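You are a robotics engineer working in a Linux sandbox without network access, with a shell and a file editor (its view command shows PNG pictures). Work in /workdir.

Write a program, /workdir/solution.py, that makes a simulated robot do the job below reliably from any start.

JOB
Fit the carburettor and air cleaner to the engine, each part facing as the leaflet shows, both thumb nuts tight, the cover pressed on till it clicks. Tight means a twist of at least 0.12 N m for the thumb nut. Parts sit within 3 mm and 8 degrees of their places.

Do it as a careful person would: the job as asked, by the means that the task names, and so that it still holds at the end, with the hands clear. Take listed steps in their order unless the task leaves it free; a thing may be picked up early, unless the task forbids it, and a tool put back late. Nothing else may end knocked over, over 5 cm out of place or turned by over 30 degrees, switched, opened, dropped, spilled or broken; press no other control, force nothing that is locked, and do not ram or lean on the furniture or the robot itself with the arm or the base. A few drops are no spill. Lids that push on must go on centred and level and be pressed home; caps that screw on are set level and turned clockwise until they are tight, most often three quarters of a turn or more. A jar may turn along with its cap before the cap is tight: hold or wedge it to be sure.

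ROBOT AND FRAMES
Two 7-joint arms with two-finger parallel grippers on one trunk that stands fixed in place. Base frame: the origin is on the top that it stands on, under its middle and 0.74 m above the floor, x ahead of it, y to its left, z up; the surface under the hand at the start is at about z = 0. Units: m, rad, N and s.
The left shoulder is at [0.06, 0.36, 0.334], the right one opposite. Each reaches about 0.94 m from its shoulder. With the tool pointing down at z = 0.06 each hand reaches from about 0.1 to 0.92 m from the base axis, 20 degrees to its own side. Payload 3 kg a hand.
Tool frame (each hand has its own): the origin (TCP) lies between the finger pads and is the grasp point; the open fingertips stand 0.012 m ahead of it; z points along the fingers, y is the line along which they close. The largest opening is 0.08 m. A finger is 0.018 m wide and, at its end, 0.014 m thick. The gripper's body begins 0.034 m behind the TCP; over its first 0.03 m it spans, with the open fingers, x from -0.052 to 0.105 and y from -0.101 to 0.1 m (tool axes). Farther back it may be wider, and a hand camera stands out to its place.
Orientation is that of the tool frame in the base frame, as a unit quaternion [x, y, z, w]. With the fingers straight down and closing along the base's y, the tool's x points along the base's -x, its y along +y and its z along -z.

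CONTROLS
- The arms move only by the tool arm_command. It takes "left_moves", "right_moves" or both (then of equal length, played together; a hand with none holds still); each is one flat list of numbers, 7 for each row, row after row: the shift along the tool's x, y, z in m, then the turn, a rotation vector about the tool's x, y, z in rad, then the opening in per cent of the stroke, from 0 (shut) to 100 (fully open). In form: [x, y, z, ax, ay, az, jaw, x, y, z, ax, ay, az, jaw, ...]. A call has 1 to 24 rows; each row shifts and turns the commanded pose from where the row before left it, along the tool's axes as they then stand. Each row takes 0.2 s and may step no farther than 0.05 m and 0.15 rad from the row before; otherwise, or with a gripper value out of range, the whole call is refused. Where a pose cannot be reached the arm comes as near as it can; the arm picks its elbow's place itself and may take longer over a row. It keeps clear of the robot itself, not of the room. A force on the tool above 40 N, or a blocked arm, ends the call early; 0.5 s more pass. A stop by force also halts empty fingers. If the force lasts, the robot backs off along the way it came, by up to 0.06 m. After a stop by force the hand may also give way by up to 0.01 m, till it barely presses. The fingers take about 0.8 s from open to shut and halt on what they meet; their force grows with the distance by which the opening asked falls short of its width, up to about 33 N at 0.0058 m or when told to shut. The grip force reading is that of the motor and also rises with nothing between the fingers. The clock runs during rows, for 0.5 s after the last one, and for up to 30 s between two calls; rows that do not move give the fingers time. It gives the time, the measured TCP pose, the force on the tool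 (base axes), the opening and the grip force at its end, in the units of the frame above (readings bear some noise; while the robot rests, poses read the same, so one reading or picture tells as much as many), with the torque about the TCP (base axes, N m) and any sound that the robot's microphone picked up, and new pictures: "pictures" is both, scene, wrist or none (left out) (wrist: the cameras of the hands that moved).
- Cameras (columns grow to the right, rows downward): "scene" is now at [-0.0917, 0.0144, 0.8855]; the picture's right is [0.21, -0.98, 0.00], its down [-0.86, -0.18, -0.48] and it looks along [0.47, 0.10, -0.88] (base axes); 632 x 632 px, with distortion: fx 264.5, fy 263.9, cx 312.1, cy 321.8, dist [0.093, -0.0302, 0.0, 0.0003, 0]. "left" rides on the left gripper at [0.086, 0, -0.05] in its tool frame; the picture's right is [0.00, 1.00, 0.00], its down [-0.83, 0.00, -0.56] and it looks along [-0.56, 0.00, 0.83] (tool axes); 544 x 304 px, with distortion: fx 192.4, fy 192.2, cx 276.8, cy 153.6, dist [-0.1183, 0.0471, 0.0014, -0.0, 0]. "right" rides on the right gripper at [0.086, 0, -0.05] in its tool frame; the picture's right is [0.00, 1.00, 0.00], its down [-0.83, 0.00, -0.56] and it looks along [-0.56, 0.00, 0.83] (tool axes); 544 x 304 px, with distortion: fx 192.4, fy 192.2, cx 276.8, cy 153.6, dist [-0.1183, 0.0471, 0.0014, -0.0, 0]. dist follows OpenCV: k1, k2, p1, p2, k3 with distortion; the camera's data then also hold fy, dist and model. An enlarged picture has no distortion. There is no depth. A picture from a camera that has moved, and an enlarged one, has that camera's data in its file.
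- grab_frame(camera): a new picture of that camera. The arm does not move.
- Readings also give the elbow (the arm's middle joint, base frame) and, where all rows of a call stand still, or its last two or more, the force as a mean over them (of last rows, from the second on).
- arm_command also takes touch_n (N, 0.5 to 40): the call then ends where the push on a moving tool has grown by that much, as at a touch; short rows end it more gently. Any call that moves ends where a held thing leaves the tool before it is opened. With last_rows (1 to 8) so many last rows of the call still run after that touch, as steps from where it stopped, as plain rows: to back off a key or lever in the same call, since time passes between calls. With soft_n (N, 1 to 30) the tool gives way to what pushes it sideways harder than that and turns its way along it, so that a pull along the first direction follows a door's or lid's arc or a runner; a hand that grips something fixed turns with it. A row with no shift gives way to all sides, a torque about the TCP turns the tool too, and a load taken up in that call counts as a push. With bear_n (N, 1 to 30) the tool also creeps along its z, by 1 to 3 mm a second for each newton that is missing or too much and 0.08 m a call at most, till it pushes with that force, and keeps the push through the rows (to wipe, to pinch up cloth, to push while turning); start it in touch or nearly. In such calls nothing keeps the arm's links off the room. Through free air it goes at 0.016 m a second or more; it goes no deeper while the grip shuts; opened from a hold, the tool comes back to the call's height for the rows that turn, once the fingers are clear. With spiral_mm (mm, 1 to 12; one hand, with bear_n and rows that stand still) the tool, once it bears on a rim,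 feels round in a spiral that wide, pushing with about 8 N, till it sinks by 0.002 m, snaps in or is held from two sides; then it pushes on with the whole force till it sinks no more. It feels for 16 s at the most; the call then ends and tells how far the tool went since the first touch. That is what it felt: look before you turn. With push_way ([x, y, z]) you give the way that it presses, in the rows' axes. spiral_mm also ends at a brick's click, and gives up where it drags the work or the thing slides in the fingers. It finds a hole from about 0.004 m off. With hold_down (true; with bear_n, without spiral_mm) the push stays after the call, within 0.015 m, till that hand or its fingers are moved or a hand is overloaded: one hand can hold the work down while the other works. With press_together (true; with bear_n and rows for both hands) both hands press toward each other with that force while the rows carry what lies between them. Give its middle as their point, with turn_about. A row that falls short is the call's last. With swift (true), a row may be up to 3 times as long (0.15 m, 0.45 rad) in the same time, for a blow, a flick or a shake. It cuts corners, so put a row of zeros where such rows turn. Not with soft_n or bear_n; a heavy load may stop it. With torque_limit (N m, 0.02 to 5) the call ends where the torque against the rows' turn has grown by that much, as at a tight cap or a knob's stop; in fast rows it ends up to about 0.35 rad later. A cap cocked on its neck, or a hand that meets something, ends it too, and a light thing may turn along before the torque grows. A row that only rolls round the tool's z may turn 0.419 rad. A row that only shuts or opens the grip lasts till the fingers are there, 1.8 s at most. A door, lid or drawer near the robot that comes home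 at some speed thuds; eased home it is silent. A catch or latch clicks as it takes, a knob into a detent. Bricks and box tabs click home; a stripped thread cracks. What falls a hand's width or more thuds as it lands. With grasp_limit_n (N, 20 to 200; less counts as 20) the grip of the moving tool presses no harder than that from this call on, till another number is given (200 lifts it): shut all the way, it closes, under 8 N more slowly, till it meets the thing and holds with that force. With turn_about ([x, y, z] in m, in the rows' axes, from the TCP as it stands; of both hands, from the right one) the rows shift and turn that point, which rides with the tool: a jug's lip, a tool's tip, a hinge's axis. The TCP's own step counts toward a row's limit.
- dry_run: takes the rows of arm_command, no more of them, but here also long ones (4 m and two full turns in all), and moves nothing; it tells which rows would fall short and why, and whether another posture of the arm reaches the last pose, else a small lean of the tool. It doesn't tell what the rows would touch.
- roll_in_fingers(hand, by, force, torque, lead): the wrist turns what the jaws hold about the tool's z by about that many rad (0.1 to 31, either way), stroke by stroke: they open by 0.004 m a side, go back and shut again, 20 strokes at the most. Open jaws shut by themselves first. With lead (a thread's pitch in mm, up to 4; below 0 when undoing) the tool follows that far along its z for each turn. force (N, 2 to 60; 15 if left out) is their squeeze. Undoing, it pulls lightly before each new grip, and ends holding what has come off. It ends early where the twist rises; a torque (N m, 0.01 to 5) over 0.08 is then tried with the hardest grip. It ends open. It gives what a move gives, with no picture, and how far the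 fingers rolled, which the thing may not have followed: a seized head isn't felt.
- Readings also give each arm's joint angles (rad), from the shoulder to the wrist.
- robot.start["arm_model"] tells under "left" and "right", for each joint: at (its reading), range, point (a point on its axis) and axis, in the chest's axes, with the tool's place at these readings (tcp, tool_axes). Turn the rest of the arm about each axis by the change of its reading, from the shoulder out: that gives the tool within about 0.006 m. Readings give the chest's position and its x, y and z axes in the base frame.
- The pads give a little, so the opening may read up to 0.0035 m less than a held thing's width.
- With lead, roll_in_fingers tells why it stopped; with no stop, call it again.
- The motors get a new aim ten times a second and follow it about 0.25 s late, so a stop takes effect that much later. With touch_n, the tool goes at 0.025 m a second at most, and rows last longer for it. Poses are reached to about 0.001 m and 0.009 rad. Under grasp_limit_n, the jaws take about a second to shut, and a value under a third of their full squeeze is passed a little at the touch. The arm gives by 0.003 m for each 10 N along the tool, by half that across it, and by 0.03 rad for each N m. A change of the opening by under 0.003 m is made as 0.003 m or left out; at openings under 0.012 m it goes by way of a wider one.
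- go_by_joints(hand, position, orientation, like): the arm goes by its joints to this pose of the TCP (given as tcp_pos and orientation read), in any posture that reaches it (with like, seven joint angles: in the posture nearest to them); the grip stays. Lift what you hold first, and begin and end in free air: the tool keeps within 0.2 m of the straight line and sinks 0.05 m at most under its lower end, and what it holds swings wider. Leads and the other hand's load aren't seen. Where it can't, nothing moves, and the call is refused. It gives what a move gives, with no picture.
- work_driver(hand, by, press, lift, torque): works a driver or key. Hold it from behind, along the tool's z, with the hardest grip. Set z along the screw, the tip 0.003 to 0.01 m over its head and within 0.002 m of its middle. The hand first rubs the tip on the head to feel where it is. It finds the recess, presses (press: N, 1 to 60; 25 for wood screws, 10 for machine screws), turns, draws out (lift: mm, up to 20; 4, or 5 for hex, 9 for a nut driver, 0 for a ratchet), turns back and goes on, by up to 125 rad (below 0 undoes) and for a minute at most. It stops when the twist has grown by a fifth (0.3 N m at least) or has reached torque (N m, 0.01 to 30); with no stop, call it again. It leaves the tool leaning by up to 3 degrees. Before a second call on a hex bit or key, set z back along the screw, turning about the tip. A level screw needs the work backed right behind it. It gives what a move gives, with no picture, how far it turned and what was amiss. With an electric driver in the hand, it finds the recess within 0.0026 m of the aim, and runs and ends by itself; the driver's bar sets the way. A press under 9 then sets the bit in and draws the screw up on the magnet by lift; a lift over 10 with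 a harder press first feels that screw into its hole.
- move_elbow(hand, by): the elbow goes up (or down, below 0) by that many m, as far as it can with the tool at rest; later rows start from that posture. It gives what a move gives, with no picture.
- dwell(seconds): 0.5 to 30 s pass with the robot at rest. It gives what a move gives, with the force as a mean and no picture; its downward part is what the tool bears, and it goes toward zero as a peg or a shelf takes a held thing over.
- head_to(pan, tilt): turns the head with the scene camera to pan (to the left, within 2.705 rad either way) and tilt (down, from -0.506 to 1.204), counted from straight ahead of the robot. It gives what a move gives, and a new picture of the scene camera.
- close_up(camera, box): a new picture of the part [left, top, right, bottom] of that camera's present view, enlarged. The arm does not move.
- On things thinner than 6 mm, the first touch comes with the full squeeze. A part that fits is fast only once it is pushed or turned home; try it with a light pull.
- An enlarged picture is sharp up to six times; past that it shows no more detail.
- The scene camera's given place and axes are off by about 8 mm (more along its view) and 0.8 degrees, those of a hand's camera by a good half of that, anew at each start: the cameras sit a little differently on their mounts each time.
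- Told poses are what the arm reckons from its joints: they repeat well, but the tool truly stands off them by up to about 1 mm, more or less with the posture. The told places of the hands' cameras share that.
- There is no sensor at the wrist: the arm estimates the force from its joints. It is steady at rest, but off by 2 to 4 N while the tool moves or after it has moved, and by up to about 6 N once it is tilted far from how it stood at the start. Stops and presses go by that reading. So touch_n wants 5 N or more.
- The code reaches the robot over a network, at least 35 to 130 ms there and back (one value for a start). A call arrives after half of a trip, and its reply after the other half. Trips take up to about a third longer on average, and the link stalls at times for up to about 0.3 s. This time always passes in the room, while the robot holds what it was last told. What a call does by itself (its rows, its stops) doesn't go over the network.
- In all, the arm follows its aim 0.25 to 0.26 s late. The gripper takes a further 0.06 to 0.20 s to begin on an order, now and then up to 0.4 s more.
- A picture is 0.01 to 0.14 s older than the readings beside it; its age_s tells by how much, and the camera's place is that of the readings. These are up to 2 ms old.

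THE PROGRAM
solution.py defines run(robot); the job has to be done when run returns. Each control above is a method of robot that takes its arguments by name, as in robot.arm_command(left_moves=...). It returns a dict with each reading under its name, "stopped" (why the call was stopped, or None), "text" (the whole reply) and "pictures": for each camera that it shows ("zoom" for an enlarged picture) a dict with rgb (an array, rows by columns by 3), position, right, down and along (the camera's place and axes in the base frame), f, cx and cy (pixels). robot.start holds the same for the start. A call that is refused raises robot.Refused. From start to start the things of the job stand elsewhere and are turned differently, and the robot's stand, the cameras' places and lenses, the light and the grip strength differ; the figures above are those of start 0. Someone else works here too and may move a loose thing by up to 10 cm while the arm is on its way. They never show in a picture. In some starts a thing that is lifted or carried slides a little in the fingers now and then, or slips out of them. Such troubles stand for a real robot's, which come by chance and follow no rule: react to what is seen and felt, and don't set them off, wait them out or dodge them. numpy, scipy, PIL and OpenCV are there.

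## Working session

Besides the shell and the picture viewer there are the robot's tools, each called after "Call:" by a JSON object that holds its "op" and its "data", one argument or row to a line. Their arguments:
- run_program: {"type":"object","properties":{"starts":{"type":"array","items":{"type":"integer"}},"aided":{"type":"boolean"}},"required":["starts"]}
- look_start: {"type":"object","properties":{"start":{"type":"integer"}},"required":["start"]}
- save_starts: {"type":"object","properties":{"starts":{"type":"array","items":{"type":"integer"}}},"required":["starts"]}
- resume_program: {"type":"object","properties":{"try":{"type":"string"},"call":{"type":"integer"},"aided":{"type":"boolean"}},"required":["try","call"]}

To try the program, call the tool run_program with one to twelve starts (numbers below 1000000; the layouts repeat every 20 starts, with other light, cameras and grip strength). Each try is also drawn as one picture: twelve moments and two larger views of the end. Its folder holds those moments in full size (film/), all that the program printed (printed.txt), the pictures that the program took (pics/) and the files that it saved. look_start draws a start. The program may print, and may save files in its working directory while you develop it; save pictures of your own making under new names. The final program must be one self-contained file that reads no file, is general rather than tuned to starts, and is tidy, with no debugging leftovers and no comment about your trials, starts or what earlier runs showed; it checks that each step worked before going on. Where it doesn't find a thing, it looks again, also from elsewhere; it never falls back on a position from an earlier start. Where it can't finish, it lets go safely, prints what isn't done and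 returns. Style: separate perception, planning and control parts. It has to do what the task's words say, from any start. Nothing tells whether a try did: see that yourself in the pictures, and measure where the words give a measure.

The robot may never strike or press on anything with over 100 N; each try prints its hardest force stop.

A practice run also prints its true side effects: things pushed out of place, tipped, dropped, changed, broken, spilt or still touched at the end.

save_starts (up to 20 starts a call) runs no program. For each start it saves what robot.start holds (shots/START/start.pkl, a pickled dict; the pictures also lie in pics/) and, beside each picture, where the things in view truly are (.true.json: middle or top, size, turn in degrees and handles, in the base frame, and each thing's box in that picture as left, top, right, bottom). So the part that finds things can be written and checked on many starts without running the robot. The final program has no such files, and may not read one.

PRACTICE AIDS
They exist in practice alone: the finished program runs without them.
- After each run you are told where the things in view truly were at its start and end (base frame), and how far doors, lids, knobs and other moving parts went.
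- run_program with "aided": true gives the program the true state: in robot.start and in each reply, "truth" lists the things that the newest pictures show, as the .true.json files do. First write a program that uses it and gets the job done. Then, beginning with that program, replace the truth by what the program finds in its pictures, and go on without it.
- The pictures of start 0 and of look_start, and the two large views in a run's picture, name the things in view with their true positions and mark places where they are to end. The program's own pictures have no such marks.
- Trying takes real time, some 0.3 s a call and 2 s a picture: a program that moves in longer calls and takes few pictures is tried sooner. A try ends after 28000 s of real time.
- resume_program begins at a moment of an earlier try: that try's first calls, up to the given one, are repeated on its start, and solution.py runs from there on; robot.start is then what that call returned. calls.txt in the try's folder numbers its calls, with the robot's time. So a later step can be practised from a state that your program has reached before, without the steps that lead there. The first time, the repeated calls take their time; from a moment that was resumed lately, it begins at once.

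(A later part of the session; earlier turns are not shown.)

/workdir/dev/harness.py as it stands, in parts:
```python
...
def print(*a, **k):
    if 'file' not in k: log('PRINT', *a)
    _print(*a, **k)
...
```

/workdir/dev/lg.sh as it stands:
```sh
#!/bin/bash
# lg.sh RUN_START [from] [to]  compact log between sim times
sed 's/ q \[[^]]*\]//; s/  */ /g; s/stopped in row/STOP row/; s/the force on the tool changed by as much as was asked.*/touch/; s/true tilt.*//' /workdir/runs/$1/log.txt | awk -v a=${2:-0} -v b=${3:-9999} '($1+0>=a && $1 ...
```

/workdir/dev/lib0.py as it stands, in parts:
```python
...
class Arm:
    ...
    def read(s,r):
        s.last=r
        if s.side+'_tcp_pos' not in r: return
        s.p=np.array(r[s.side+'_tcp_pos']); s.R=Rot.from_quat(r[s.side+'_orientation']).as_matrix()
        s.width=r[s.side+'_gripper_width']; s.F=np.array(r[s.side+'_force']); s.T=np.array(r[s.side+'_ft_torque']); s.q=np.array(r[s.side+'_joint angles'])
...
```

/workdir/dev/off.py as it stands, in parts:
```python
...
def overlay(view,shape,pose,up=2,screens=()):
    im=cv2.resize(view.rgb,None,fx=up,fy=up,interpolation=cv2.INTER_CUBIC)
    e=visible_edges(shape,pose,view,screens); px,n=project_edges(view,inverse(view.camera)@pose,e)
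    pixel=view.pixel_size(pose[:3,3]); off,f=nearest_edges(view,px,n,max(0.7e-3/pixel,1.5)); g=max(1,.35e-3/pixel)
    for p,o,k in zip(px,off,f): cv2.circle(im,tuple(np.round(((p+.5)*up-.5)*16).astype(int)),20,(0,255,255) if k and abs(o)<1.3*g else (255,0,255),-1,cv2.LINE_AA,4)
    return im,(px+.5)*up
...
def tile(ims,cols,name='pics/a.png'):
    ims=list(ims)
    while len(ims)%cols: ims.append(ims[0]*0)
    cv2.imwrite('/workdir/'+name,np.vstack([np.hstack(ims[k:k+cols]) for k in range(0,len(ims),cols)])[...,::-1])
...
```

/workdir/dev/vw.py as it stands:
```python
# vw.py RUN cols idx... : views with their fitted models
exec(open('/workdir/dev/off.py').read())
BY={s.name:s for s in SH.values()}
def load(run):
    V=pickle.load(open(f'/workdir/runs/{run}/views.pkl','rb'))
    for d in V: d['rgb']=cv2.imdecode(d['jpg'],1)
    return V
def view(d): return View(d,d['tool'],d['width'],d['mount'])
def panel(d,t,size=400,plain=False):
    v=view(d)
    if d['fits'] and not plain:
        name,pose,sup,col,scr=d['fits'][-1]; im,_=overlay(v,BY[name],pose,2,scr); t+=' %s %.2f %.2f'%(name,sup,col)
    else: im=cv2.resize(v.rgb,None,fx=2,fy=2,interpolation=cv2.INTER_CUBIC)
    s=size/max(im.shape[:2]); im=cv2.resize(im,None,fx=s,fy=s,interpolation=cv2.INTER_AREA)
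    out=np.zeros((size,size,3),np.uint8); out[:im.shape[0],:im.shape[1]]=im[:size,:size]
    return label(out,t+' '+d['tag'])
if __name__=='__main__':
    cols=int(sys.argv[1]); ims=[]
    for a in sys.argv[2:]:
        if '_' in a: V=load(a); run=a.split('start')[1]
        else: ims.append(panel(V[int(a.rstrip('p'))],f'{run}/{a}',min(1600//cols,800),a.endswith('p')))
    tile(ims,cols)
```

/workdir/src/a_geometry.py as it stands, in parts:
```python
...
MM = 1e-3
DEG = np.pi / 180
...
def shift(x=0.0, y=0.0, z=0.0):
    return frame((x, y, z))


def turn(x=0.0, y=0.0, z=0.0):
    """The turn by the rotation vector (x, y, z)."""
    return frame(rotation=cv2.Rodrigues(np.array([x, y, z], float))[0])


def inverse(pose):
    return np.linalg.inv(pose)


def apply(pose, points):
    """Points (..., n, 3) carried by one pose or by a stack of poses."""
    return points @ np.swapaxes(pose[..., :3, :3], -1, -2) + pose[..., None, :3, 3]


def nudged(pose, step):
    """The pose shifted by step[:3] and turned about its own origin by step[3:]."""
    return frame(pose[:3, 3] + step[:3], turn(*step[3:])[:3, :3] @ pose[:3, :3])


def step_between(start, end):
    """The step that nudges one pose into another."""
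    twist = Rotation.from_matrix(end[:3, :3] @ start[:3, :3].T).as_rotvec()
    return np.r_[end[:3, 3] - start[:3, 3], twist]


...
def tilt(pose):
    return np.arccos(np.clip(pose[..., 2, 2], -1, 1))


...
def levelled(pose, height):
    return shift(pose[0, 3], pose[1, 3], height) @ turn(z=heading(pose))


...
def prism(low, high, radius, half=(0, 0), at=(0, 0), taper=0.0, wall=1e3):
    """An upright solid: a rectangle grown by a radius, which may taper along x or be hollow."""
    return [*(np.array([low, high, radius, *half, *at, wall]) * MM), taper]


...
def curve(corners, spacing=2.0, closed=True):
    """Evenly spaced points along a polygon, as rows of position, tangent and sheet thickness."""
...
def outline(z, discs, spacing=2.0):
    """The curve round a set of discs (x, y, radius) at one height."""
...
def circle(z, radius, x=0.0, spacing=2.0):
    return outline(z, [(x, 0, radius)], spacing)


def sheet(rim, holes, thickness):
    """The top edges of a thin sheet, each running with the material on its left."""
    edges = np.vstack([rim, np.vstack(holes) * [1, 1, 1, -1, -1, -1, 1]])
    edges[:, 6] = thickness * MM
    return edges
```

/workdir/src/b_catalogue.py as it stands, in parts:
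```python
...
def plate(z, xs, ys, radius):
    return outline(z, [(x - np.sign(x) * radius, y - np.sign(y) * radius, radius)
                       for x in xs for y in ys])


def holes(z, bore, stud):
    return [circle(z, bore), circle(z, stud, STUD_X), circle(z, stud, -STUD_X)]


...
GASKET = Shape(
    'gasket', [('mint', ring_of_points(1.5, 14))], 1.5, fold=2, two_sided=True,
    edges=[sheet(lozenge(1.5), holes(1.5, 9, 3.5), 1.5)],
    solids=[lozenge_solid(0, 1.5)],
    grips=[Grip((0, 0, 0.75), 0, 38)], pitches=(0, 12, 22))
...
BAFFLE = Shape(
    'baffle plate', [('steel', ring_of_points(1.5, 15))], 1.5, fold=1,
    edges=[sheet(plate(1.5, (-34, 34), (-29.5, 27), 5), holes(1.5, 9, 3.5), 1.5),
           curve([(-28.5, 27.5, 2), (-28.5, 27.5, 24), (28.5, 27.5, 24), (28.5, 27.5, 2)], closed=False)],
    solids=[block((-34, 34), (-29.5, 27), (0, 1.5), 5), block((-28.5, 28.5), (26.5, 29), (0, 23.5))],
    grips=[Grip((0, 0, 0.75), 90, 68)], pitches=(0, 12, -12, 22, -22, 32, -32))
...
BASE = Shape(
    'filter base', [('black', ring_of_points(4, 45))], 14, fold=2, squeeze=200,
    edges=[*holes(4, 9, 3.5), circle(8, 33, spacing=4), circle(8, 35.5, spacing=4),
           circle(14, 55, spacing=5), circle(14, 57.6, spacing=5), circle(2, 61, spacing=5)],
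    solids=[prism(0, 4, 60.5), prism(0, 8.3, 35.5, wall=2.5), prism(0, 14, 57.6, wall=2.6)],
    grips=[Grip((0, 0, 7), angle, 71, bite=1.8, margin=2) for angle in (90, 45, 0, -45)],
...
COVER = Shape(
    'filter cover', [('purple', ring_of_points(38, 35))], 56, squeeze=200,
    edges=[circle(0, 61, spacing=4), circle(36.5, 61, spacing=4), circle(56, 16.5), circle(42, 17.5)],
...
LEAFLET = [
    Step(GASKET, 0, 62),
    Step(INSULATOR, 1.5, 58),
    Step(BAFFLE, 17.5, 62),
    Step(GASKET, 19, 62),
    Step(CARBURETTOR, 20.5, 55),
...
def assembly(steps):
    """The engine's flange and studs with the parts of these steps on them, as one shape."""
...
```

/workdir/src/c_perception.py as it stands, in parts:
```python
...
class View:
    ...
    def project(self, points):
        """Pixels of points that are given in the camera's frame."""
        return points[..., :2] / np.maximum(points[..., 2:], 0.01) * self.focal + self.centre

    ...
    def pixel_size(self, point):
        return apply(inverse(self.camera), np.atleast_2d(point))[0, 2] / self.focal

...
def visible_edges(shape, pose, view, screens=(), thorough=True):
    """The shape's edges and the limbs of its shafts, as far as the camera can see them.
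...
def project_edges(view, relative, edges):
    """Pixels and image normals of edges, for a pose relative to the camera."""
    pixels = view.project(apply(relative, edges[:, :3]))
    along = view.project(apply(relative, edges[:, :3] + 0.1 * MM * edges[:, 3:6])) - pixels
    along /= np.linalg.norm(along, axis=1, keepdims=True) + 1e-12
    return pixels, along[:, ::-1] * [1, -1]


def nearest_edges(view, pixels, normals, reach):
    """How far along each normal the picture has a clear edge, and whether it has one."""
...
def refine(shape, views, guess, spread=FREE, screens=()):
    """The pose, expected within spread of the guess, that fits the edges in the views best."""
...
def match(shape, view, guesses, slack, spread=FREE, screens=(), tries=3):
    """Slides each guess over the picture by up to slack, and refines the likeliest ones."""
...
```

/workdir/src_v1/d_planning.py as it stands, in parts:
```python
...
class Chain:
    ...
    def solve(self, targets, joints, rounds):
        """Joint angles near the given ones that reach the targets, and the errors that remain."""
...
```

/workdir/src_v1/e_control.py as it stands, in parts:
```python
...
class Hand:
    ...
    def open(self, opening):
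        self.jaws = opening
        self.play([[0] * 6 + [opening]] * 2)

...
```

```bash
cd /workdir && grep -n "runs_into\|VIEW_WORTH\|def assembly\|def sheet" src/*.py | head -20
W=200 dev/lg.sh 016_start6 175 200 | head -30
cat > dev/t7.py <<'EOF'
import sys; sys.argv=sys.argv[:1]
exec(open('/workdir/dev/vw.py').read().split("if __name__")[0])
for run,y0 in (('016_start6',.05),('016_start19',-.15)):
    V=load(run); hold=None
    for k,d in enumerate(V):
        if not d['fits']: continue
        name,pose,sup,col,scr=d['fits'][-1]; sh=BY[name]; v=view(d)
        if d['tag']=='pick' and sh in (GASKET,BAFFLE):
            s=refine(sh,[v],pose); s=refine(sh,[v],s.pose); print(run[9:],k,'pick',name,'sup %.2f'%s.support,s.pose[:3,3]*1000,'tilt %.1f'%(tilt(s.pose)/DEG),'old',pose[:3,3]*1000)
        if d['tag']=='sight_held':
            s=refine(sh,[v],pose); s=refine(sh,[v],s.pose)
            print(run[9:],k,'held',name,'sup %.2f'%s.support,(inverse(d['tool'])@s.pose)[:3,3]*1000,'old',(inverse(d['tool'])@pose)[:3,3]*1000)
        if d['tag'] in('sight_guide','check_seated'):
            n=sum(1 for e in V[:k+1] if e['tag']=='check_seated'); a=assembly(tuple(LEAFLET[:n])); true=shift(.375,y0,.098)@turn(z=-np.pi/2)
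            scr=[x for x in scr if x[1][2,3]>.2]
            t0=time.time(); s=match(a,v,[true],0.005,np.array([5e-3,5e-3,3e-4,1e-4,1e-4,.1]),scr)
            print(run[9:],k,d['tag'],n,'sup %.2f col %.2f'%(s.support,s.colour),step_between(true,s.pose)*1000,'%.2fs'%(time.time()-t0))
EOF
python3 dev/t7.py
```

```text
src/a_geometry.py:111:def runs_into(solids, starts, ways, margin, rounds):
src/a_geometry.py:157:def sheet(rim, holes, thickness):
src/b_catalogue.py:208:def assembly(steps):
src/c_perception.py:75:    seen = ~runs_into(shape.solids, edges[:, :3], sight, -0.25 * MM, 20 if thorough else 3)
src/c_perception.py:82:        clear = ~runs_into(solids, apply(relative, edges[:, :3]), sight @ relative[:3, :3].T, 0.4 * MM, 14)
src/c_perception.py:126:VIEW_WORTH = 40             # the edges in a view err together, so they count as this many at most
src/c_perception.py:160:        worth = min(1.0, VIEW_WORTH * len(views) / max(len(errors), 1))
 175.5 #159 l go_ 0 p [375.1 48.7 237.9] F [ 0.2 -0.6 0. ] w 36.8 g 19 
 175.5 v70 sight_held match gasket sup 0.97 col 0.82 [374.8 49.1 230.9] tilt 0.7 yaw 89.6 ERR [-0.2 0.1 0.9] 
 175.5 v71 sight_guide match engine sup 0.94 col 0.63 [374.9 48.9 97.1] tilt 0.0 yaw -89.8 ERR [-0.1 -1.1 -0.9] 
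 178.0 #162 l arm 4 p [375.7 48.1 186.5] F [-0.4 0.7 1.1] w 36.8 g 19 
 178.0 v72 sight_held match gasket sup 0.96 col 0.80 [375.3 48.7 179.7] tilt 0.5 yaw 90.5 ERR [0.3 0.7 0.7] 
 178.9 #164 l arm 1 p [375.7 48.2 181.8] F [-0.8 0.9 0.8] w 36.8 g 19 
 180.1 #165 l arm 7 {'touch_n': 7.0} p [375.6 48.4 176.6] F [-0.1 1.1 1. ] w 36.8 g 19 STOP row 3 (left hand): touch
 181.2 #166 l arm 2 p [375.4 48.4 212.4] F [-0.6 0.9 -0.1] w 36.8 g 19 
 182.0 #167 l arm 1 p [374.6 47.9 237.9] F [ 0.2 -0.4 -0.5] w 36.8 g 18 
 182.0 v73 sight_held match gasket sup 0.97 col 0.84 [374.3 48.3 231.1] tilt 0.7 yaw 89.7 ERR [-0.7 0.3 0.1] 
 182.0 v74 sight_guide match engine sup 0.96 col 0.62 [374.7 49.4 97.2] tilt 0.0 yaw -89.8 ERR [-0.3 -0.6 -0.8] 
 183.7 #170 l arm 4 p [374.9 49.1 186.1] F [-0.3 0.5 0.7] w 36.8 g 19 
 183.7 v75 sight_held match gasket sup 0.95 col 0.81 [374.5 49.7 179.5] tilt 0.3 yaw 89.8 ERR [-0.5 0.7 0.5] 
 184.6 #172 l arm 1 p [375.2 49.1 181.8] F [-0.8 0. -0.1] w 36.8 g 18 
 185.9 #173 l arm 7 {'touch_n': 7.0} p [375.4 48.8 175.7] F [-0.4 0. 1. ] w 36.4 g 18 STOP row 4 (left hand): touch
 186.9 #174 l arm 2 p [374.8 49.1 211.9] F [ 0.1 0.5 -0.7] w 36.4 g 18 
 187.8 #175 l arm 1 p [374.4 48.2 238.3] F [-0.5 0.3 -1.1] w 36.4 g 18 
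 187.8 v76 sight_held match gasket sup 0.96 col 0.82 [373.9 48.9 231.8] tilt 0.4 yaw 90.1 ERR [-0.1 0.9 0.8] 
 187.8 v77 sight_guide match engine sup 0.98 col 0.63 [375. 49.1 97.7] tilt 0.0 yaw -89.8 ERR [ 0. -0.9 -0.3] 
 189.6 #178 l arm 4 p [375.5 48.4 185.9] F [0.4 0.3 0.4] w 36.4 g 17 
 189.6 v78 sight_held match gasket sup 0.98 col 0.82 [374.9 49.1 179.3] tilt 0.4 yaw 90.3 ERR [-0.1 1.1 0.3] 
 190.5 #180 l arm 1 p [375.8 48.1 182.4] F [0.6 0.4 0.7] w 36.4 g 18 
 191.8 #181 l arm 7 {'touch_n': 7.0} p [376. 48.6 176.1] F [ 0. -0.4 0.9] w 36.4 g 17 STOP row 4 (left hand): touch
 192.9 #182 l arm 2 p [375.2 48.5 213. ] F [-0.4 0.2 0.1] w 36.4 g 17 
 193.8 #183 l arm 1 p [375. 48.2 238.2] F [ 0.5 0.7 -1.2] w 36.4 g 18 
 193.8 PRINT gasket: it does not find its place
 193.8 PRINT Not finished: held.
 193.8 END cpu 7.5 real 372
6 50 pick gasket sup 0.91 [289.98 225.69  18.57] tilt 0.4 old [290.02 225.55  18.52]
6 51 pick gasket sup 0.90 [290.04 226.17  18.56] tilt 0.3 old [290.04 225.43  18.91]
6 52 held gasket sup 0.99 [-1.05 -0.04  7.31] old [ 0.27 -0.05  6.87]
6 53 sight_guide 0 sup 0.97 col 0.75 [-0.24 -0.24 -0.01 -0.    0.    0.94] 0.04s
6 54 held gasket sup 1.00 [-1.16 -0.04  7.4 ] old [ 0.25 -0.05  6.89]
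6 55 check_seated 1 sup 0.99 col 0.72 [-0.05  0.25 -0.   -0.   -0.   -1.21] 0.05s
6 58 held insulator block sup 0.97 [ 1.47 -0.14 17.02] old [ 1.47 -0.13 17.03]
6 59 sight_guide 1 sup 0.91 col 0.65 [-0.16 -0.05 -0.04  0.    0.    1.13] 0.05s
6 60 held insulator block sup 0.97 [ 1.32 -0.16 17.17] old [ 1.38 -0.15 17.12]
6 61 check_seated 2 sup 0.93 col 0.74 [-0.04 -0.22 -0.01  0.   -0.   -0.89] 0.05s
6 62 pick baffle plate sup 0.93 [299.9  414.69  18.67] tilt 0.8 old [299.88 414.73  18.59]
6 63 pick baffle plate sup 0.85 [300.14 414.84  18.76] tilt 0.5 old [299.84 414.76  18.94]
6 64 held baffle plate sup 0.89 [-1.42 -0.31  9.34] old [-1.22 -0.33  9.59]
6 65 sight_guide 2 sup 0.95 col 1.00 [ 0.38 -0.02  0.25  0.   -0.   -2.49] 0.05s
6 66 held baffle plate sup 0.91 [-1.28 -0.32  9.36] old [-0.98 -0.34  9.53]
6 67 check_seated 3 sup 0.89 col 0.98 [ 0.56  0.24  0.23  0.   -0.    2.06] 0.05s
6 68 pick gasket sup 0.99 [369.83 224.97  19.05] tilt 0.3 old [369.81 225.31  19.13]
6 69 pick gasket sup 0.93 [370.18 224.11  18.76] tilt 0.5 old [369.96 225.34  19.35]
6 70 held gasket sup 0.97 [-1.19 -0.3   8.31] old [ 0.34 -0.34  7.74]
6 71 sight_guide 3 sup 0.90 col 0.93 [-0.15 -0.36 -0.04  0.    0.    4.62] 0.05s
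6 72 held gasket sup 0.94 [-1.08 -0.34  8.22] old [ 0.57 -0.38  7.51]
6 73 held gasket sup 0.98 [-0.95 -0.29  7.97] old [ 0.41 -0.32  7.53]
6 74 sight_guide 3 sup 0.92 col 0.92 [-0.36  0.04 -0.04  0.    0.    4.57] 0.05s
6 75 held gasket sup 0.93 [-0.83 -0.32  7.89] old [ 0.57 -0.35  7.36]
6 76 held gasket sup 0.97 [-0.86 -0.51  7.86] old [ 0.66 -0.53  7.29]
6 77 sight_guide 3 sup 0.92 col 0.93 [-0.04 -0.43  0.02  0.    0.    4.99] 0.05s
6 78 held gasket sup 0.95 [-0.93 -0.5   7.95] old [ 0.58 -0.55  7.31]
```

```bash
cd /workdir && python3 - <<'EOF'
s=open('dev/vw.py').read()
s=s.replace('''    s=size/max(im.shape[:2]); im=cv2.resize(im,None,fx=s,fy=s,interpolation=cv2.INTER_AREA)
    out=np.zeros((size,size,3),np.uint8); out[:im.shape[0],:im.shape[1]]=im[:size,:size]''','''    out=cv2.resize(im,(size,size*9//16),interpolation=cv2.INTER_AREA)''')
open('dev/vw.py','w').write(s)
EOF
python3 dev/vw.py 2 016_start6 69p 72p 69 72
```

```text
(no output)
```

View /workdir/pics/a.png

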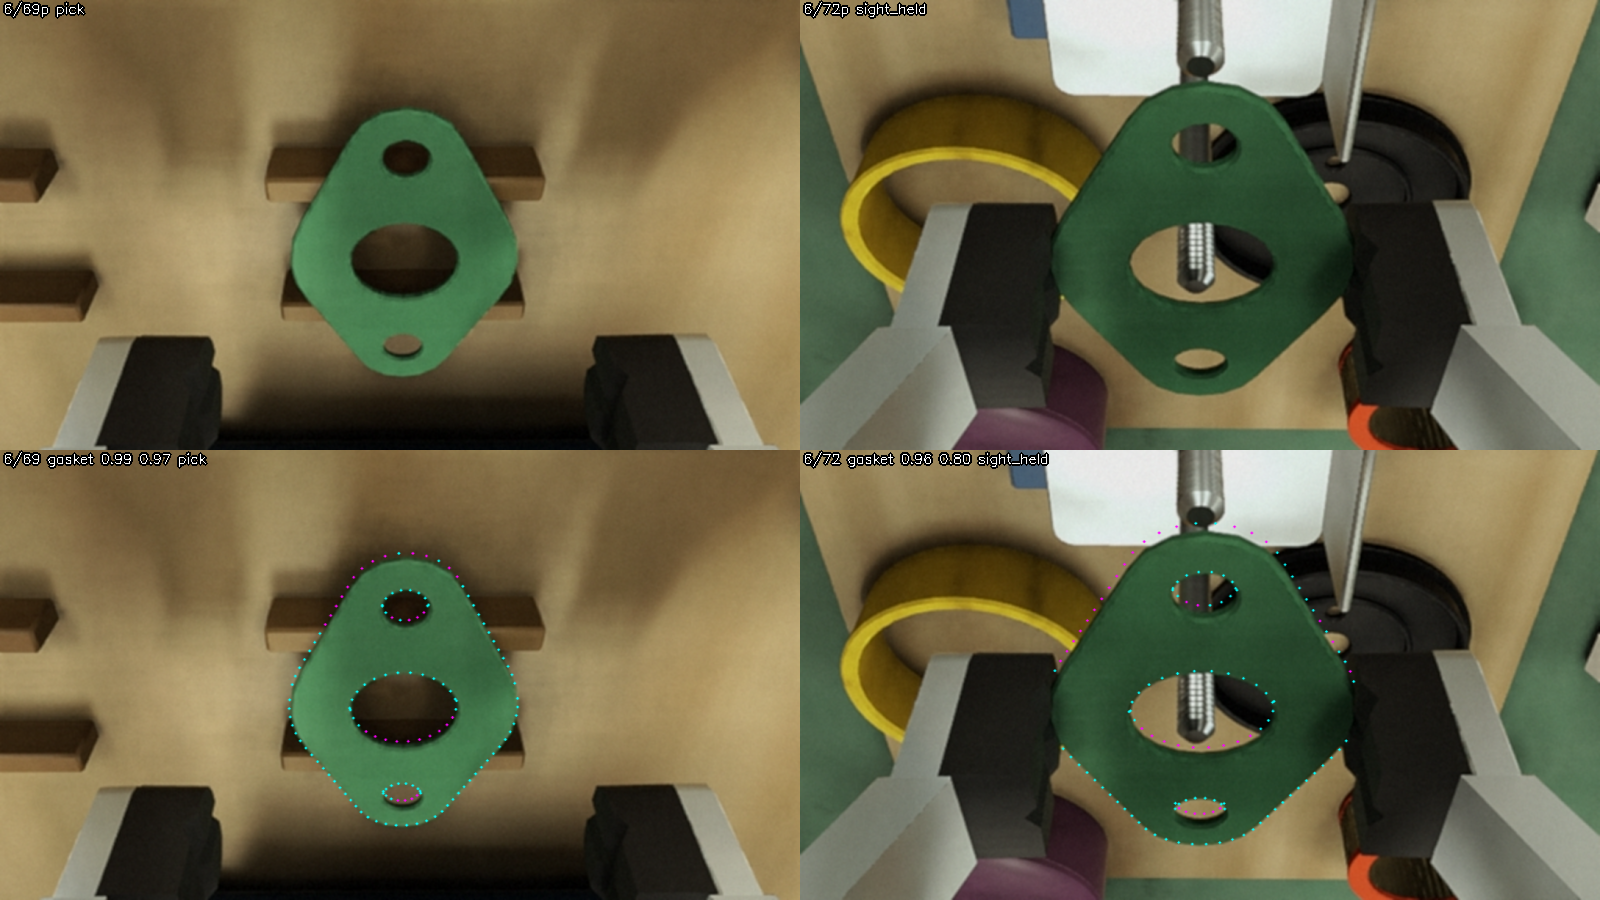

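```bash
cd /workdir && cat > dev/t8.py <<'EOF'
import sys; sys.argv=sys.argv[:1]
exec(open('/workdir/dev/vw.py').read().split("if __name__")[0])
V=load('016_start6')
def rms(sh,v,pose):
    e=visible_edges(sh,pose,v); px,n=project_edges(v,inverse(v.camera)@pose,e); p=v.pixel_size(pose[:3,3])
    o,f=nearest_edges(v,px,n,max(.7e-3/p,1.5)); return np.mean(np.minimum(np.abs(o[f])*p,.5e-3))*1000
for sh,ks in ((GASKET,(50,51,52,54,68,69,70,72)),(BAFFLE,(62,63,64,66,67))):
  for t in (0,.5,.75,1,1.25,1.5):
    sh.edges[sh.edges[:,6]!=0,6]=t*MM+1e-9
    out=''
    for k in ks:
        d=V[k]; v=view(d); s=refine(sh,[v],d['fits'][-1][1]); s=refine(sh,[v],s.pose)
        p=(inverse(d['tool'])@s.pose)[[0,2],3] if d['tag']=='sight_held' else s.pose[[1,2],3]
        out+=' | %.3f %5.1f %4.1f'%(rms(sh,v,s.pose),*(p*1000))
    print(t,out)
EOF
python3 dev/t8.py; python3 dev/vw.py 2 016_start6 63p 66p 63 66
```

```text
0  | 0.120 225.6 18.5 | 0.111 225.6 18.9 | 0.139   0.4  6.8 | 0.123   0.2  6.9 | 0.122 225.3 19.0 | 0.113 224.9 19.0 | 0.129   0.3  7.8 | 0.138   0.5  7.6
0.5  | 0.099 225.2 19.1 | 0.112 225.5 19.0 | 0.125  -0.2  7.1 | 0.115  -0.3  7.1 | 0.096 225.2 19.2 | 0.096 224.9 19.1 | 0.124  -0.1  7.9 | 0.108  -0.2  8.0
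0.75  | 0.101 225.3 19.0 | 0.109 225.6 19.0 | 0.081  -0.4  7.2 | 0.070  -0.4  7.2 | 0.093 225.2 19.3 | 0.100 224.7 19.0 | 0.086  -0.3  8.0 | 0.072  -0.4  8.0
1  | 0.122 225.5 18.8 | 0.126 225.8 18.8 | 0.063  -0.6  7.2 | 0.057  -0.6  7.2 | 0.104 225.2 19.2 | 0.119 224.5 18.9 | 0.076  -0.6  8.1 | 0.082  -0.6  8.1
1.25  | 0.142 225.6 18.7 | 0.140 226.0 18.7 | 0.098  -0.8  7.2 | 0.097  -0.9  7.3 | 0.121 225.1 19.1 | 0.149 224.3 18.8 | 0.115  -1.0  8.2 | 0.120  -0.8  8.1
1.5  | 0.158 225.7 18.6 | 0.162 226.2 18.6 | 0.142  -1.0  7.3 | 0.143  -1.2  7.4 | 0.144 225.0 19.1 | 0.174 224.1 18.8 | 0.168  -1.2  8.3 | 0.158  -1.1  8.2
0  | 0.141 414.7 18.6 | 0.201 414.9 18.9 | 0.164  -1.2  9.6 | 0.176  -1.0  9.6 | 0.134  50.3 115.9
0.5  | 0.148 414.7 18.7 | 0.186 414.8 18.8 | 0.160  -1.3  9.5 | 0.145  -1.1  9.5 | 0.131  50.3 115.9
0.75  | 0.154 414.7 18.7 | 0.182 414.8 18.8 | 0.161  -1.3  9.5 | 0.140  -1.1  9.4 | 0.132  50.3 115.9
1  | 0.159 414.7 18.7 | 0.186 414.8 18.8 | 0.163  -1.3  9.4 | 0.145  -1.2  9.4 | 0.133  50.3 115.9
1.25  | 0.162 414.7 18.7 | 0.191 414.8 18.8 | 0.172  -1.4  9.4 | 0.162  -1.2  9.4 | 0.133  50.3 115.9
1.5  | 0.167 414.7 18.7 | 0.195 414.8 18.8 | 0.183  -1.4  9.3 | 0.175  -1.3  9.4 | 0.134  50.3 115.9
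```

View /workdir/pics/a.png

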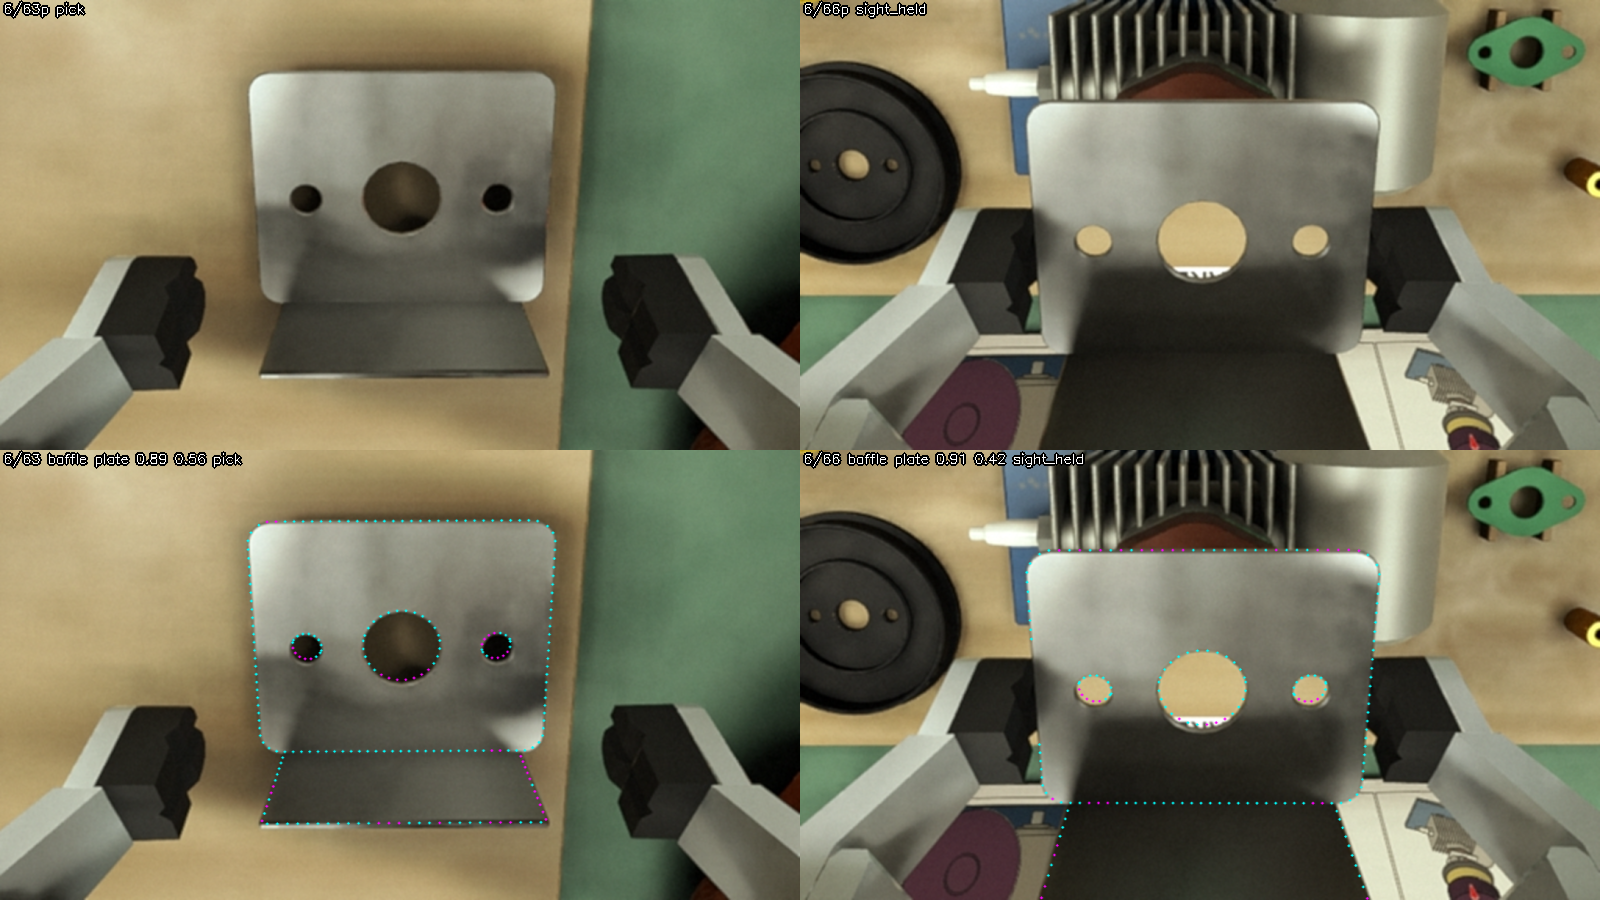

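```bash
cd /workdir && cat > dev/dimfit.py <<'EOF'
# joint fit of poses and shape dimensions on stored views
import sys; sys.argv=sys.argv[:1]
exec(open('/workdir/dev/vw.py').read().split("if __name__")[0])
def dimfit(make,p0,data,names,prior=1.0,rounds=(1.5,1.2,1,.8,.7,.6,.6),level=False):
    p=np.array(p0,float); poses=[d[1] for d in data]; n=len(p)
    for reach in rounds:
        sh=make(*p); H=np.zeros((n+6*len(data),)*2); g=np.zeros(len(H)); rs=[]
        alt=[make(*(p+np.eye(n)[k]*0.01)) for k in range(n)]
        for i,(v,_,scr,*known) in enumerate(data):
            e=visible_edges(replace(sh,edges=[sh.edges],height=sh.height/MM,shafts=[]),poses[i],v,scr)
            idx=[np.argmin(np.linalg.norm(sh.edges[:,[0,1,3,4,5]]-r[[0,1,3,4,5]],axis=1)+.2*np.abs(sh.edges[:,2]-r[2])) for r in e]
            low=(sh.edges[idx,2]-e[:,2])>1e-6
            rel=inverse(v.camera)@poses[i]; px,nr=project_edges(v,rel,e); pix=v.pixel_size(poses[i][:3,3])
            o,f=nearest_edges(v,px,nr,max(reach*MM/pix,1.5)); J=np.zeros((len(e),len(H)))
            for k,a in enumerate(alt):
                if len(a.edges)!=len(sh.edges): continue
                q=a.edges[idx,:3].copy(); q[:,2]-=low*a.edges[idx,6]
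                J[:,k]=((v.project(apply(rel,q))-px)*nr).sum(1)/0.01
            for k in range(6):
                J[:,n+6*i+k]=((v.project(apply(inverse(v.camera)@nudged(poses[i],np.eye(6)[k]*1e-5),e[:,:3]))-px)*nr).sum(1)/1e-5
            sg=max(.5,.12*MM/pix); w=f/(1+(o/(sg*(1+reach)))**2)/sg**2*.3
            H+=J.T@(J*w[:,None]); g+=J.T@(w*o); rs.append(np.mean(np.minimum(np.abs(o[f])*pix/MM,.5)))
            sp=np.array([3e-3]*3+[.05]*3); d=np.zeros(6)
            if known: sp=np.array([1e-3,1e-3,3e-4,1e-4,1e-4,.05]); d[2]=known[0]-poses[i][2,3]; d[3:5]=step_between(poses[i],levelled(poses[i],0))[3:5]
            s=slice(n+6*i,n+6*i+6); H[s,s]+=np.diag(sp**-2); g[s]+=d*sp**-2
        H[:n,:n]+=np.eye(n)/prior**2; g[:n]+=(np.array(p0)-p)/prior**2
        x=np.linalg.solve(H,g); p+=x[:n]; poses=[nudged(q,x[n+6*i:n+6*i+6]) for i,q in enumerate(poses)]
    sd=np.sqrt(np.diag(np.linalg.inv(H)))[:n]
    print(' '.join('%s=%.2f(%.2f)'%t for t in zip(names.split(),p,sd)),'\n rms',np.array(rs))
    for q in poses: print('  ',q[:3,3]*1000,'tilt %.1f'%(tilt(q)/DEG),end='')
    print(); return p,poses
def pickviews(runs,name,tags=None,minsup=.6):
    out=[]
    for run in runs:
        for k,d in enumerate(load(run)):
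            for f in d['fits'][-1:]:
                if f[0]==name and f[2]>minsup and (tags is None or d['tag'] in tags): out.append((view(d),f[1],f[4],d['tag'],run,k))
    return out
EOF
cat > dev/t9.py <<'EOF'
exec(open('/workdir/dev/dimfit.py').read())
R=['016_start6','016_start19']
def baffle(hx,y0,y1,r,t,wx,wy,wz,bore,st):
    return replace(BAFFLE,height=1.5,edges=[sheet(plate(1.5,(-hx,hx),(y0,y1),r),holes(1.5,bore,st),t),curve([(-wx,wy,2),(-wx,wy,wz),(wx,wy,wz),(wx,wy,2)],closed=False)])
D=pickviews(R,'baffle plate',('pick','sight_held','check_seated')); print([d[3:] for d in D])
dimfit(baffle,[34,-29.5,27,5,1,28.5,27.5,24,9,3.5],[d[:3] for d in D],'hx y0 y1 r t wx wy wz bore st')
def gasket(R,r,t,bore,st):
    return replace(GASKET,height=1.5,edges=[sheet(outline(1.5,[(0,0,R),(22,0,r),(-22,0,r)]),holes(1.5,bore,st),t)])
D=pickviews(R,'gasket',('pick','sight_held'))
dimfit(gasket,[19,9,.9,9,3.5],[d[:3] for d in D],'R r t bore st')
def base(f,bore,st,r1,r2,z1,r3,r4,z2,r5,z3):
    return replace(BASE,height=14,solids=[prism(0,f,r5-.3),prism(0,z1,r2,wall=r2-r1),prism(0,z2,r4,wall=r4-r3)],edges=[*holes(f,bore,st),circle(z1,r1,spacing=4),circle(z1,r2,spacing=4),circle(z2,r3,spacing=5),circle(z2,r4,spacing=5),circle(z3,r5,spacing=5)])
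D=pickviews(R,'filter base',('search',)); print([d[3:] for d in D])
dimfit(base,[4,9.5,4,33,35.3,7,55,57.3,13.5,60.5,1],[(*d[:3],.01) for d in D],'f bore st r1 r2 z1 r3 r4 z2 r5 z3')
D=pickviews(R,'filter cover',('search',),.3); print([d[3:] for d in D])
EOF
python3 dev/t9.py; python3 dev/vw.py 3 016_start6 43p 44p 45p 47p 48p 49p; W=170 dev/lg.sh 016_start6 55 79 | grep "cover"
```

```text
[('pick', '016_start6', 62), ('pick', '016_start6', 63), ('sight_held', '016_start6', 64), ('sight_held', '016_start6', 66), ('check_seated', '016_start6', 67)]
hx=33.70(0.07) y0=-29.47(0.06) y1=26.70(0.09) r=4.86(0.13) t=0.76(0.15) wx=28.67(0.09) wy=26.86(0.22) wz=24.27(0.31) bore=8.89(0.04) st=3.48(0.04) 
 rms [0.09 0.11 0.13 0.11 0.07]
   [299.85 414.68  19.79] tilt 0.5   [299.8  414.83  19.6 ] tilt 0.4   [414.82  50.25 228.51] tilt 0.2   [374.8   50.24 180.69] tilt 0.7   [375.61  50.27 117.35] tilt 0.2
R=18.93(0.05) r=8.94(0.01) t=0.93(0.04) bore=8.98(0.03) st=3.57(0.02) 
 rms [0.11 0.11 0.06 0.05 0.1  0.1  0.07 0.06 0.06 0.06 0.06 0.06]
   [290.01 225.05  19.47] tilt 0.6   [290.07 225.43  19.17] tilt 0.4   [375.25  51.68 230.78] tilt 0.4   [374.74  50.51 179.16] tilt 0.4   [369.82 225.47  19.7 ] tilt 0.6   [370.13 224.85  19.18] tilt 0.1   [374.79  48.53 230.07] tilt 0.4   [375.3   47.93 178.64] tilt 0.4   [374.31  47.95 230.39] tilt 0.3   [374.52  49.15 178.55] tilt 0.4   [373.88  48.37 230.93] tilt 0.0   [374.97  48.5  178.42] tilt 0.5
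[('search', '016_start6', 47), ('search', '016_start6', 48), ('search', '016_start6', 49)]
f=3.11(0.19) bore=8.83(0.05) st=3.51(0.05) r1=33.06(0.05) r2=35.03(0.04) z1=7.01(0.19) r3=54.27(0.04) r4=57.30(1.00) z2=13.01(0.18) r5=61.01(0.07) z3=0.88(0.22) 
 rms [0.18 0.19 0.18]
   [ 436.7  -145.15    9.97] tilt 0.0   [ 436.37 -144.94    9.66] tilt 0.0   [ 436.99 -144.99   10.23] tilt 0.0
[]
```

View /workdir/pics/a.png

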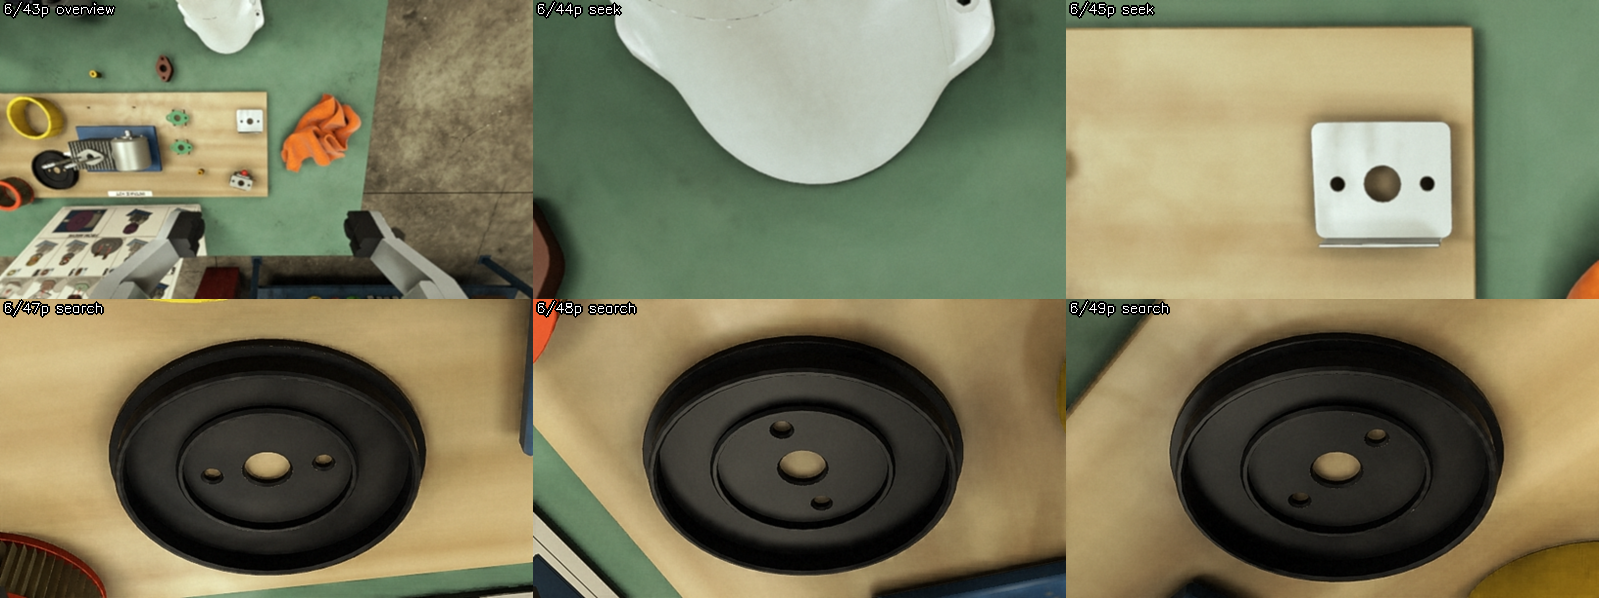

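```bash
cd /workdir && cat > dev/t9.py <<'EOF'
exec(open('/workdir/dev/dimfit.py').read())
R=['016_start6','016_start19']
def ring(z,r,n):
    a=np.arange(n)*2*np.pi/n; return np.c_[r*MM*np.cos(a),r*MM*np.sin(a),np.full(n,z*MM),-np.sin(a),np.cos(a),np.zeros((n,2))]
def base(f,t,bore,st,r1,r2,z1,r3,r4,z2,r5):
    return replace(BASE,height=14,solids=[prism(0,f,r5-.3),prism(0,z1,r2,wall=r2-r1),prism(0,z2,r4,wall=r4-r3)],edges=[sheet(ring(f,r5,70),holes(f,bore,st),t),ring(z1,r1,50),ring(z1,r2,50),ring(z2,r3,70),ring(z2,r4,70)])
D=pickviews(R,'filter base',('search',))
for f in (3,4):
  p,poses=dimfit(base,[f,f-.5,9,3.5,33,35,7,54.3,56.7,13,61],[(*d[:3],.01) for d in D],'f t bore st r1 r2 z1 r3 r4 z2 r5')
tile([cv2.resize(overlay(d[0],base(*p),q,2)[0],(800,450),interpolation=cv2.INTER_AREA) for d,q in zip(D[:2],poses)],2)
for run in R:
    for k,d in enumerate(load(run)):
        for f in d['fits'][-1:]:
            if d['tag']=='seek': print(run[9:],k,f[0],'%.2f %.2f'%f[2:4],f[1][:3,3]*1000,'%.1f'%(tilt(f[1])/DEG))
EOF
python3 dev/t9.py
```

```text
f=3.28(0.35) t=2.07(0.17) bore=8.86(0.07) st=3.40(0.07) r1=33.04(0.08) r2=34.58(0.08) z1=6.74(0.34) r3=54.76(0.10) r4=56.13(0.11) z2=12.15(0.33) r5=61.01(0.12) 
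 rms [0.26 0.25 0.26]
   [ 436.62 -145.1     9.86] tilt 0.0   [ 436.27 -145.26    9.88] tilt 0.0   [ 437.1  -145.06   10.18] tilt 0.0
f=3.52(0.35) t=2.13(0.17) bore=8.87(0.07) st=3.42(0.07) r1=33.00(0.08) r2=34.53(0.08) z1=6.93(0.34) r3=54.70(0.10) r4=56.10(0.11) z2=12.35(0.33) r5=60.93(0.12) 
 rms [0.26 0.25 0.26]
   [ 436.42 -145.07    9.84] tilt 0.0   [ 436.21 -145.45    9.87] tilt 0.0   [ 437.23 -145.23   10.18] tilt 0.0
6 9 filter cover 0.85 0.99 [ 269.89 -320.45    6.75] 0.0
6 10 filter base 0.99 0.97 [ 436.82 -144.58    7.35] 3.3
6 11 pre-filter sleeve 0.98 0.91 [ 287.32 -140.09    8.15] 0.0
6 12 filter element 1.00 1.00 [ 503.54 -281.88    8.7 ] 0.0
6 13 baffle plate 0.48 0.58 [ 578.7  -139.66   24.77] 4.3
6 14 baffle plate 0.18 0.98 [  92.18 -381.34   12.08] 9.4
6 15 carburettor 0.41 0.28 [ 568.51 -141.31    3.47] 6.5
6 16 carburettor 0.16 0.49 [ 119.98 -376.5     7.38] 2.7
6 17 carburettor 0.20 0.49 [ 101.35 -308.4     4.77] 7.9
6 24 baffle plate 0.59 0.40 [587.02 210.46  19.15] 8.4
6 25 baffle plate 0.17 0.98 [101.07 361.71  11.74] 17.6
6 26 baffle plate 0.47 0.23 [530.05  85.57  20.72] 5.5
6 27 baffle plate 0.50 0.97 [478.24 393.41   8.14] 3.4
6 28 carburettor 0.57 0.23 [568.63 218.51  14.39] 9.1
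6 29 carburettor 0.15 0.49 [102.24 308.64   2.99] 0.0
6 30 carburettor 0.16 0.49 [107.63 393.43   4.06] 7.1
6 31 carburettor 0.78 0.86 [467.08 387.88   9.58] 0.0
6 32 gasket 1.00 0.94 [291.21 223.64  16.81] 0.0
6 33 insulator block 0.91 1.00 [168.68 201.26  -1.71] 0.0
6 34 gasket 1.00 0.93 [291.21 223.63  16.8 ] 0.0
6 35 gasket 1.00 0.94 [371.92 223.74  15.84] 0.0
6 37 baffle plate 0.57 0.45 [592.62 224.57  10.25] 7.6
6 38 baffle plate 0.21 0.98 [ 94.45 376.3    8.52] 22.4
6 39 baffle plate 0.53 0.51 [514.9   24.02  24.68] 0.0
6 41 baffle plate 0.34 0.58 [ 607.75 -150.83   25.79] 2.5
6 42 baffle plate 0.23 0.45 [ 583.37 -316.13   19.16] 0.0
6 44 baffle plate 0.15 0.96 [ 96.65 346.88   9.2 ] 0.0
6 45 baffle plate 1.00 0.98 [300.41 415.78  17.14] 0.0
19 9 filter cover 0.87 0.87 [ 278.95 -552.38    6.5 ] 8.6
19 10 filter base 0.92 0.98 [ 437.03 -345.37    5.77] 3.7
19 11 pre-filter sleeve 0.97 0.91 [ 287.26 -339.8     7.56] 0.0
19 12 filter element 0.96 1.00 [ 502.54 -547.8     5.42] 10.0
19 13 baffle plate 0.37 0.94 [ 573.49 -315.49   10.28] 0.0
19 14 baffle plate 0.21 0.97 [  92.12 -379.09    9.65] 10.3
19 15 baffle plate 0.47 0.34 [ 508.38 -185.28   18.79] 6.2
19 16 carburettor 0.12 0.48 [ 120.63 -330.38   10.79] 0.0
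19 17 carburettor 0.15 0.48 [ 103.64 -404.88    5.76] 0.0
19 18 carburettor 0.33 0.48 [ 566.41 -318.49   18.22] 17.4
19 19 carburettor 0.39 0.46 [ 547.54 -320.46   35.01] 14.2
19 20 insulator block 0.40 0.00 [ 510.26 -553.33    7.5 ] 29.9
19 27 baffle plate 0.22 0.94 [ 94.1  378.41   7.78] 16.5
19 28 baffle plate 0.66 0.49 [581.31  44.1   16.14] 5.4
19 29 carburettor 0.60 0.15 [569.59  48.01  11.02] 10.1
19 30 carburettor 0.23 0.48 [101.28 293.98   4.24] 0.0
19 31 carburettor 0.19 0.48 [128.53 358.32   8.4 ] 5.7
19 32 carburettor 0.36 0.49 [308.33 201.44  12.1 ] 18.3
19 33 gasket 1.00 0.90 [290.63  24.53  15.23] 7.6
19 34 insulator block 0.95 1.00 [263.02 129.1   13.77] 0.0
19 35 gasket 1.00 0.91 [290.52  24.77  16.47] 0.0
19 36 gasket 1.00 0.85 [371.22  24.58  15.2 ] 0.0
19 38 carburettor 0.57 0.23 [568.19  42.59  10.35] 6.8
19 39 carburettor 0.23 0.47 [ 105.94 -300.25    4.24] 0.0
19 40 carburettor 0.32 0.32 [ 612.32 -405.08   15.7 ] 14.6
19 41 carburettor 0.47 0.39 [300.66 216.88  12.14] 3.8
19 43 carburettor 0.32 0.48 [ 553.99 -317.32   12.64] 0.0
19 44 carburettor 0.37 0.33 [ 572.69 -483.93   10.17] 9.9
19 45 carburettor 0.18 0.48 [ 106.18 -308.95    7.54] 0.0
19 46 carburettor 0.14 0.49 [ 123.69 -340.37    9.62] 9.4
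19 47 carburettor 0.56 0.03 [559.12 -98.42   4.5 ] 2.2
19 49 carburettor 0.18 0.49 [103.24 312.15   3.1 ] 7.9
19 50 carburettor 0.37 0.30 [574.08 567.12  11.62] 11.6
19 51 carburettor 0.32 0.34 [572.1  -41.    11.16] 4.3
19 52 carburettor 0.34 0.49 [300.86 229.55  12.33] 18.9
19 54 carburettor 0.15 0.48 [  99.18 -419.83    2.26] 0.0
19 55 carburettor 0.17 0.49 [ 100.04 -334.53   10.9 ] 0.0
19 56 carburettor 0.60 0.25 [ 534.59 -326.25   11.92] 4.3
19 58 carburettor 0.32 0.48 [ 558.35 -318.02   15.54] 0.0
19 59 carburettor 0.41 0.30 [ 552.23 -315.32   10.59] 16.3
19 61 carburettor 0.51 0.16 [564.57  43.79   1.6 ] 0.0
19 62 carburettor 0.38 0.37 [304.14 181.54  10.48] 0.0
19 63 carburettor 0.53 0.16 [ 553.44 -103.96   11.07] 8.9
```

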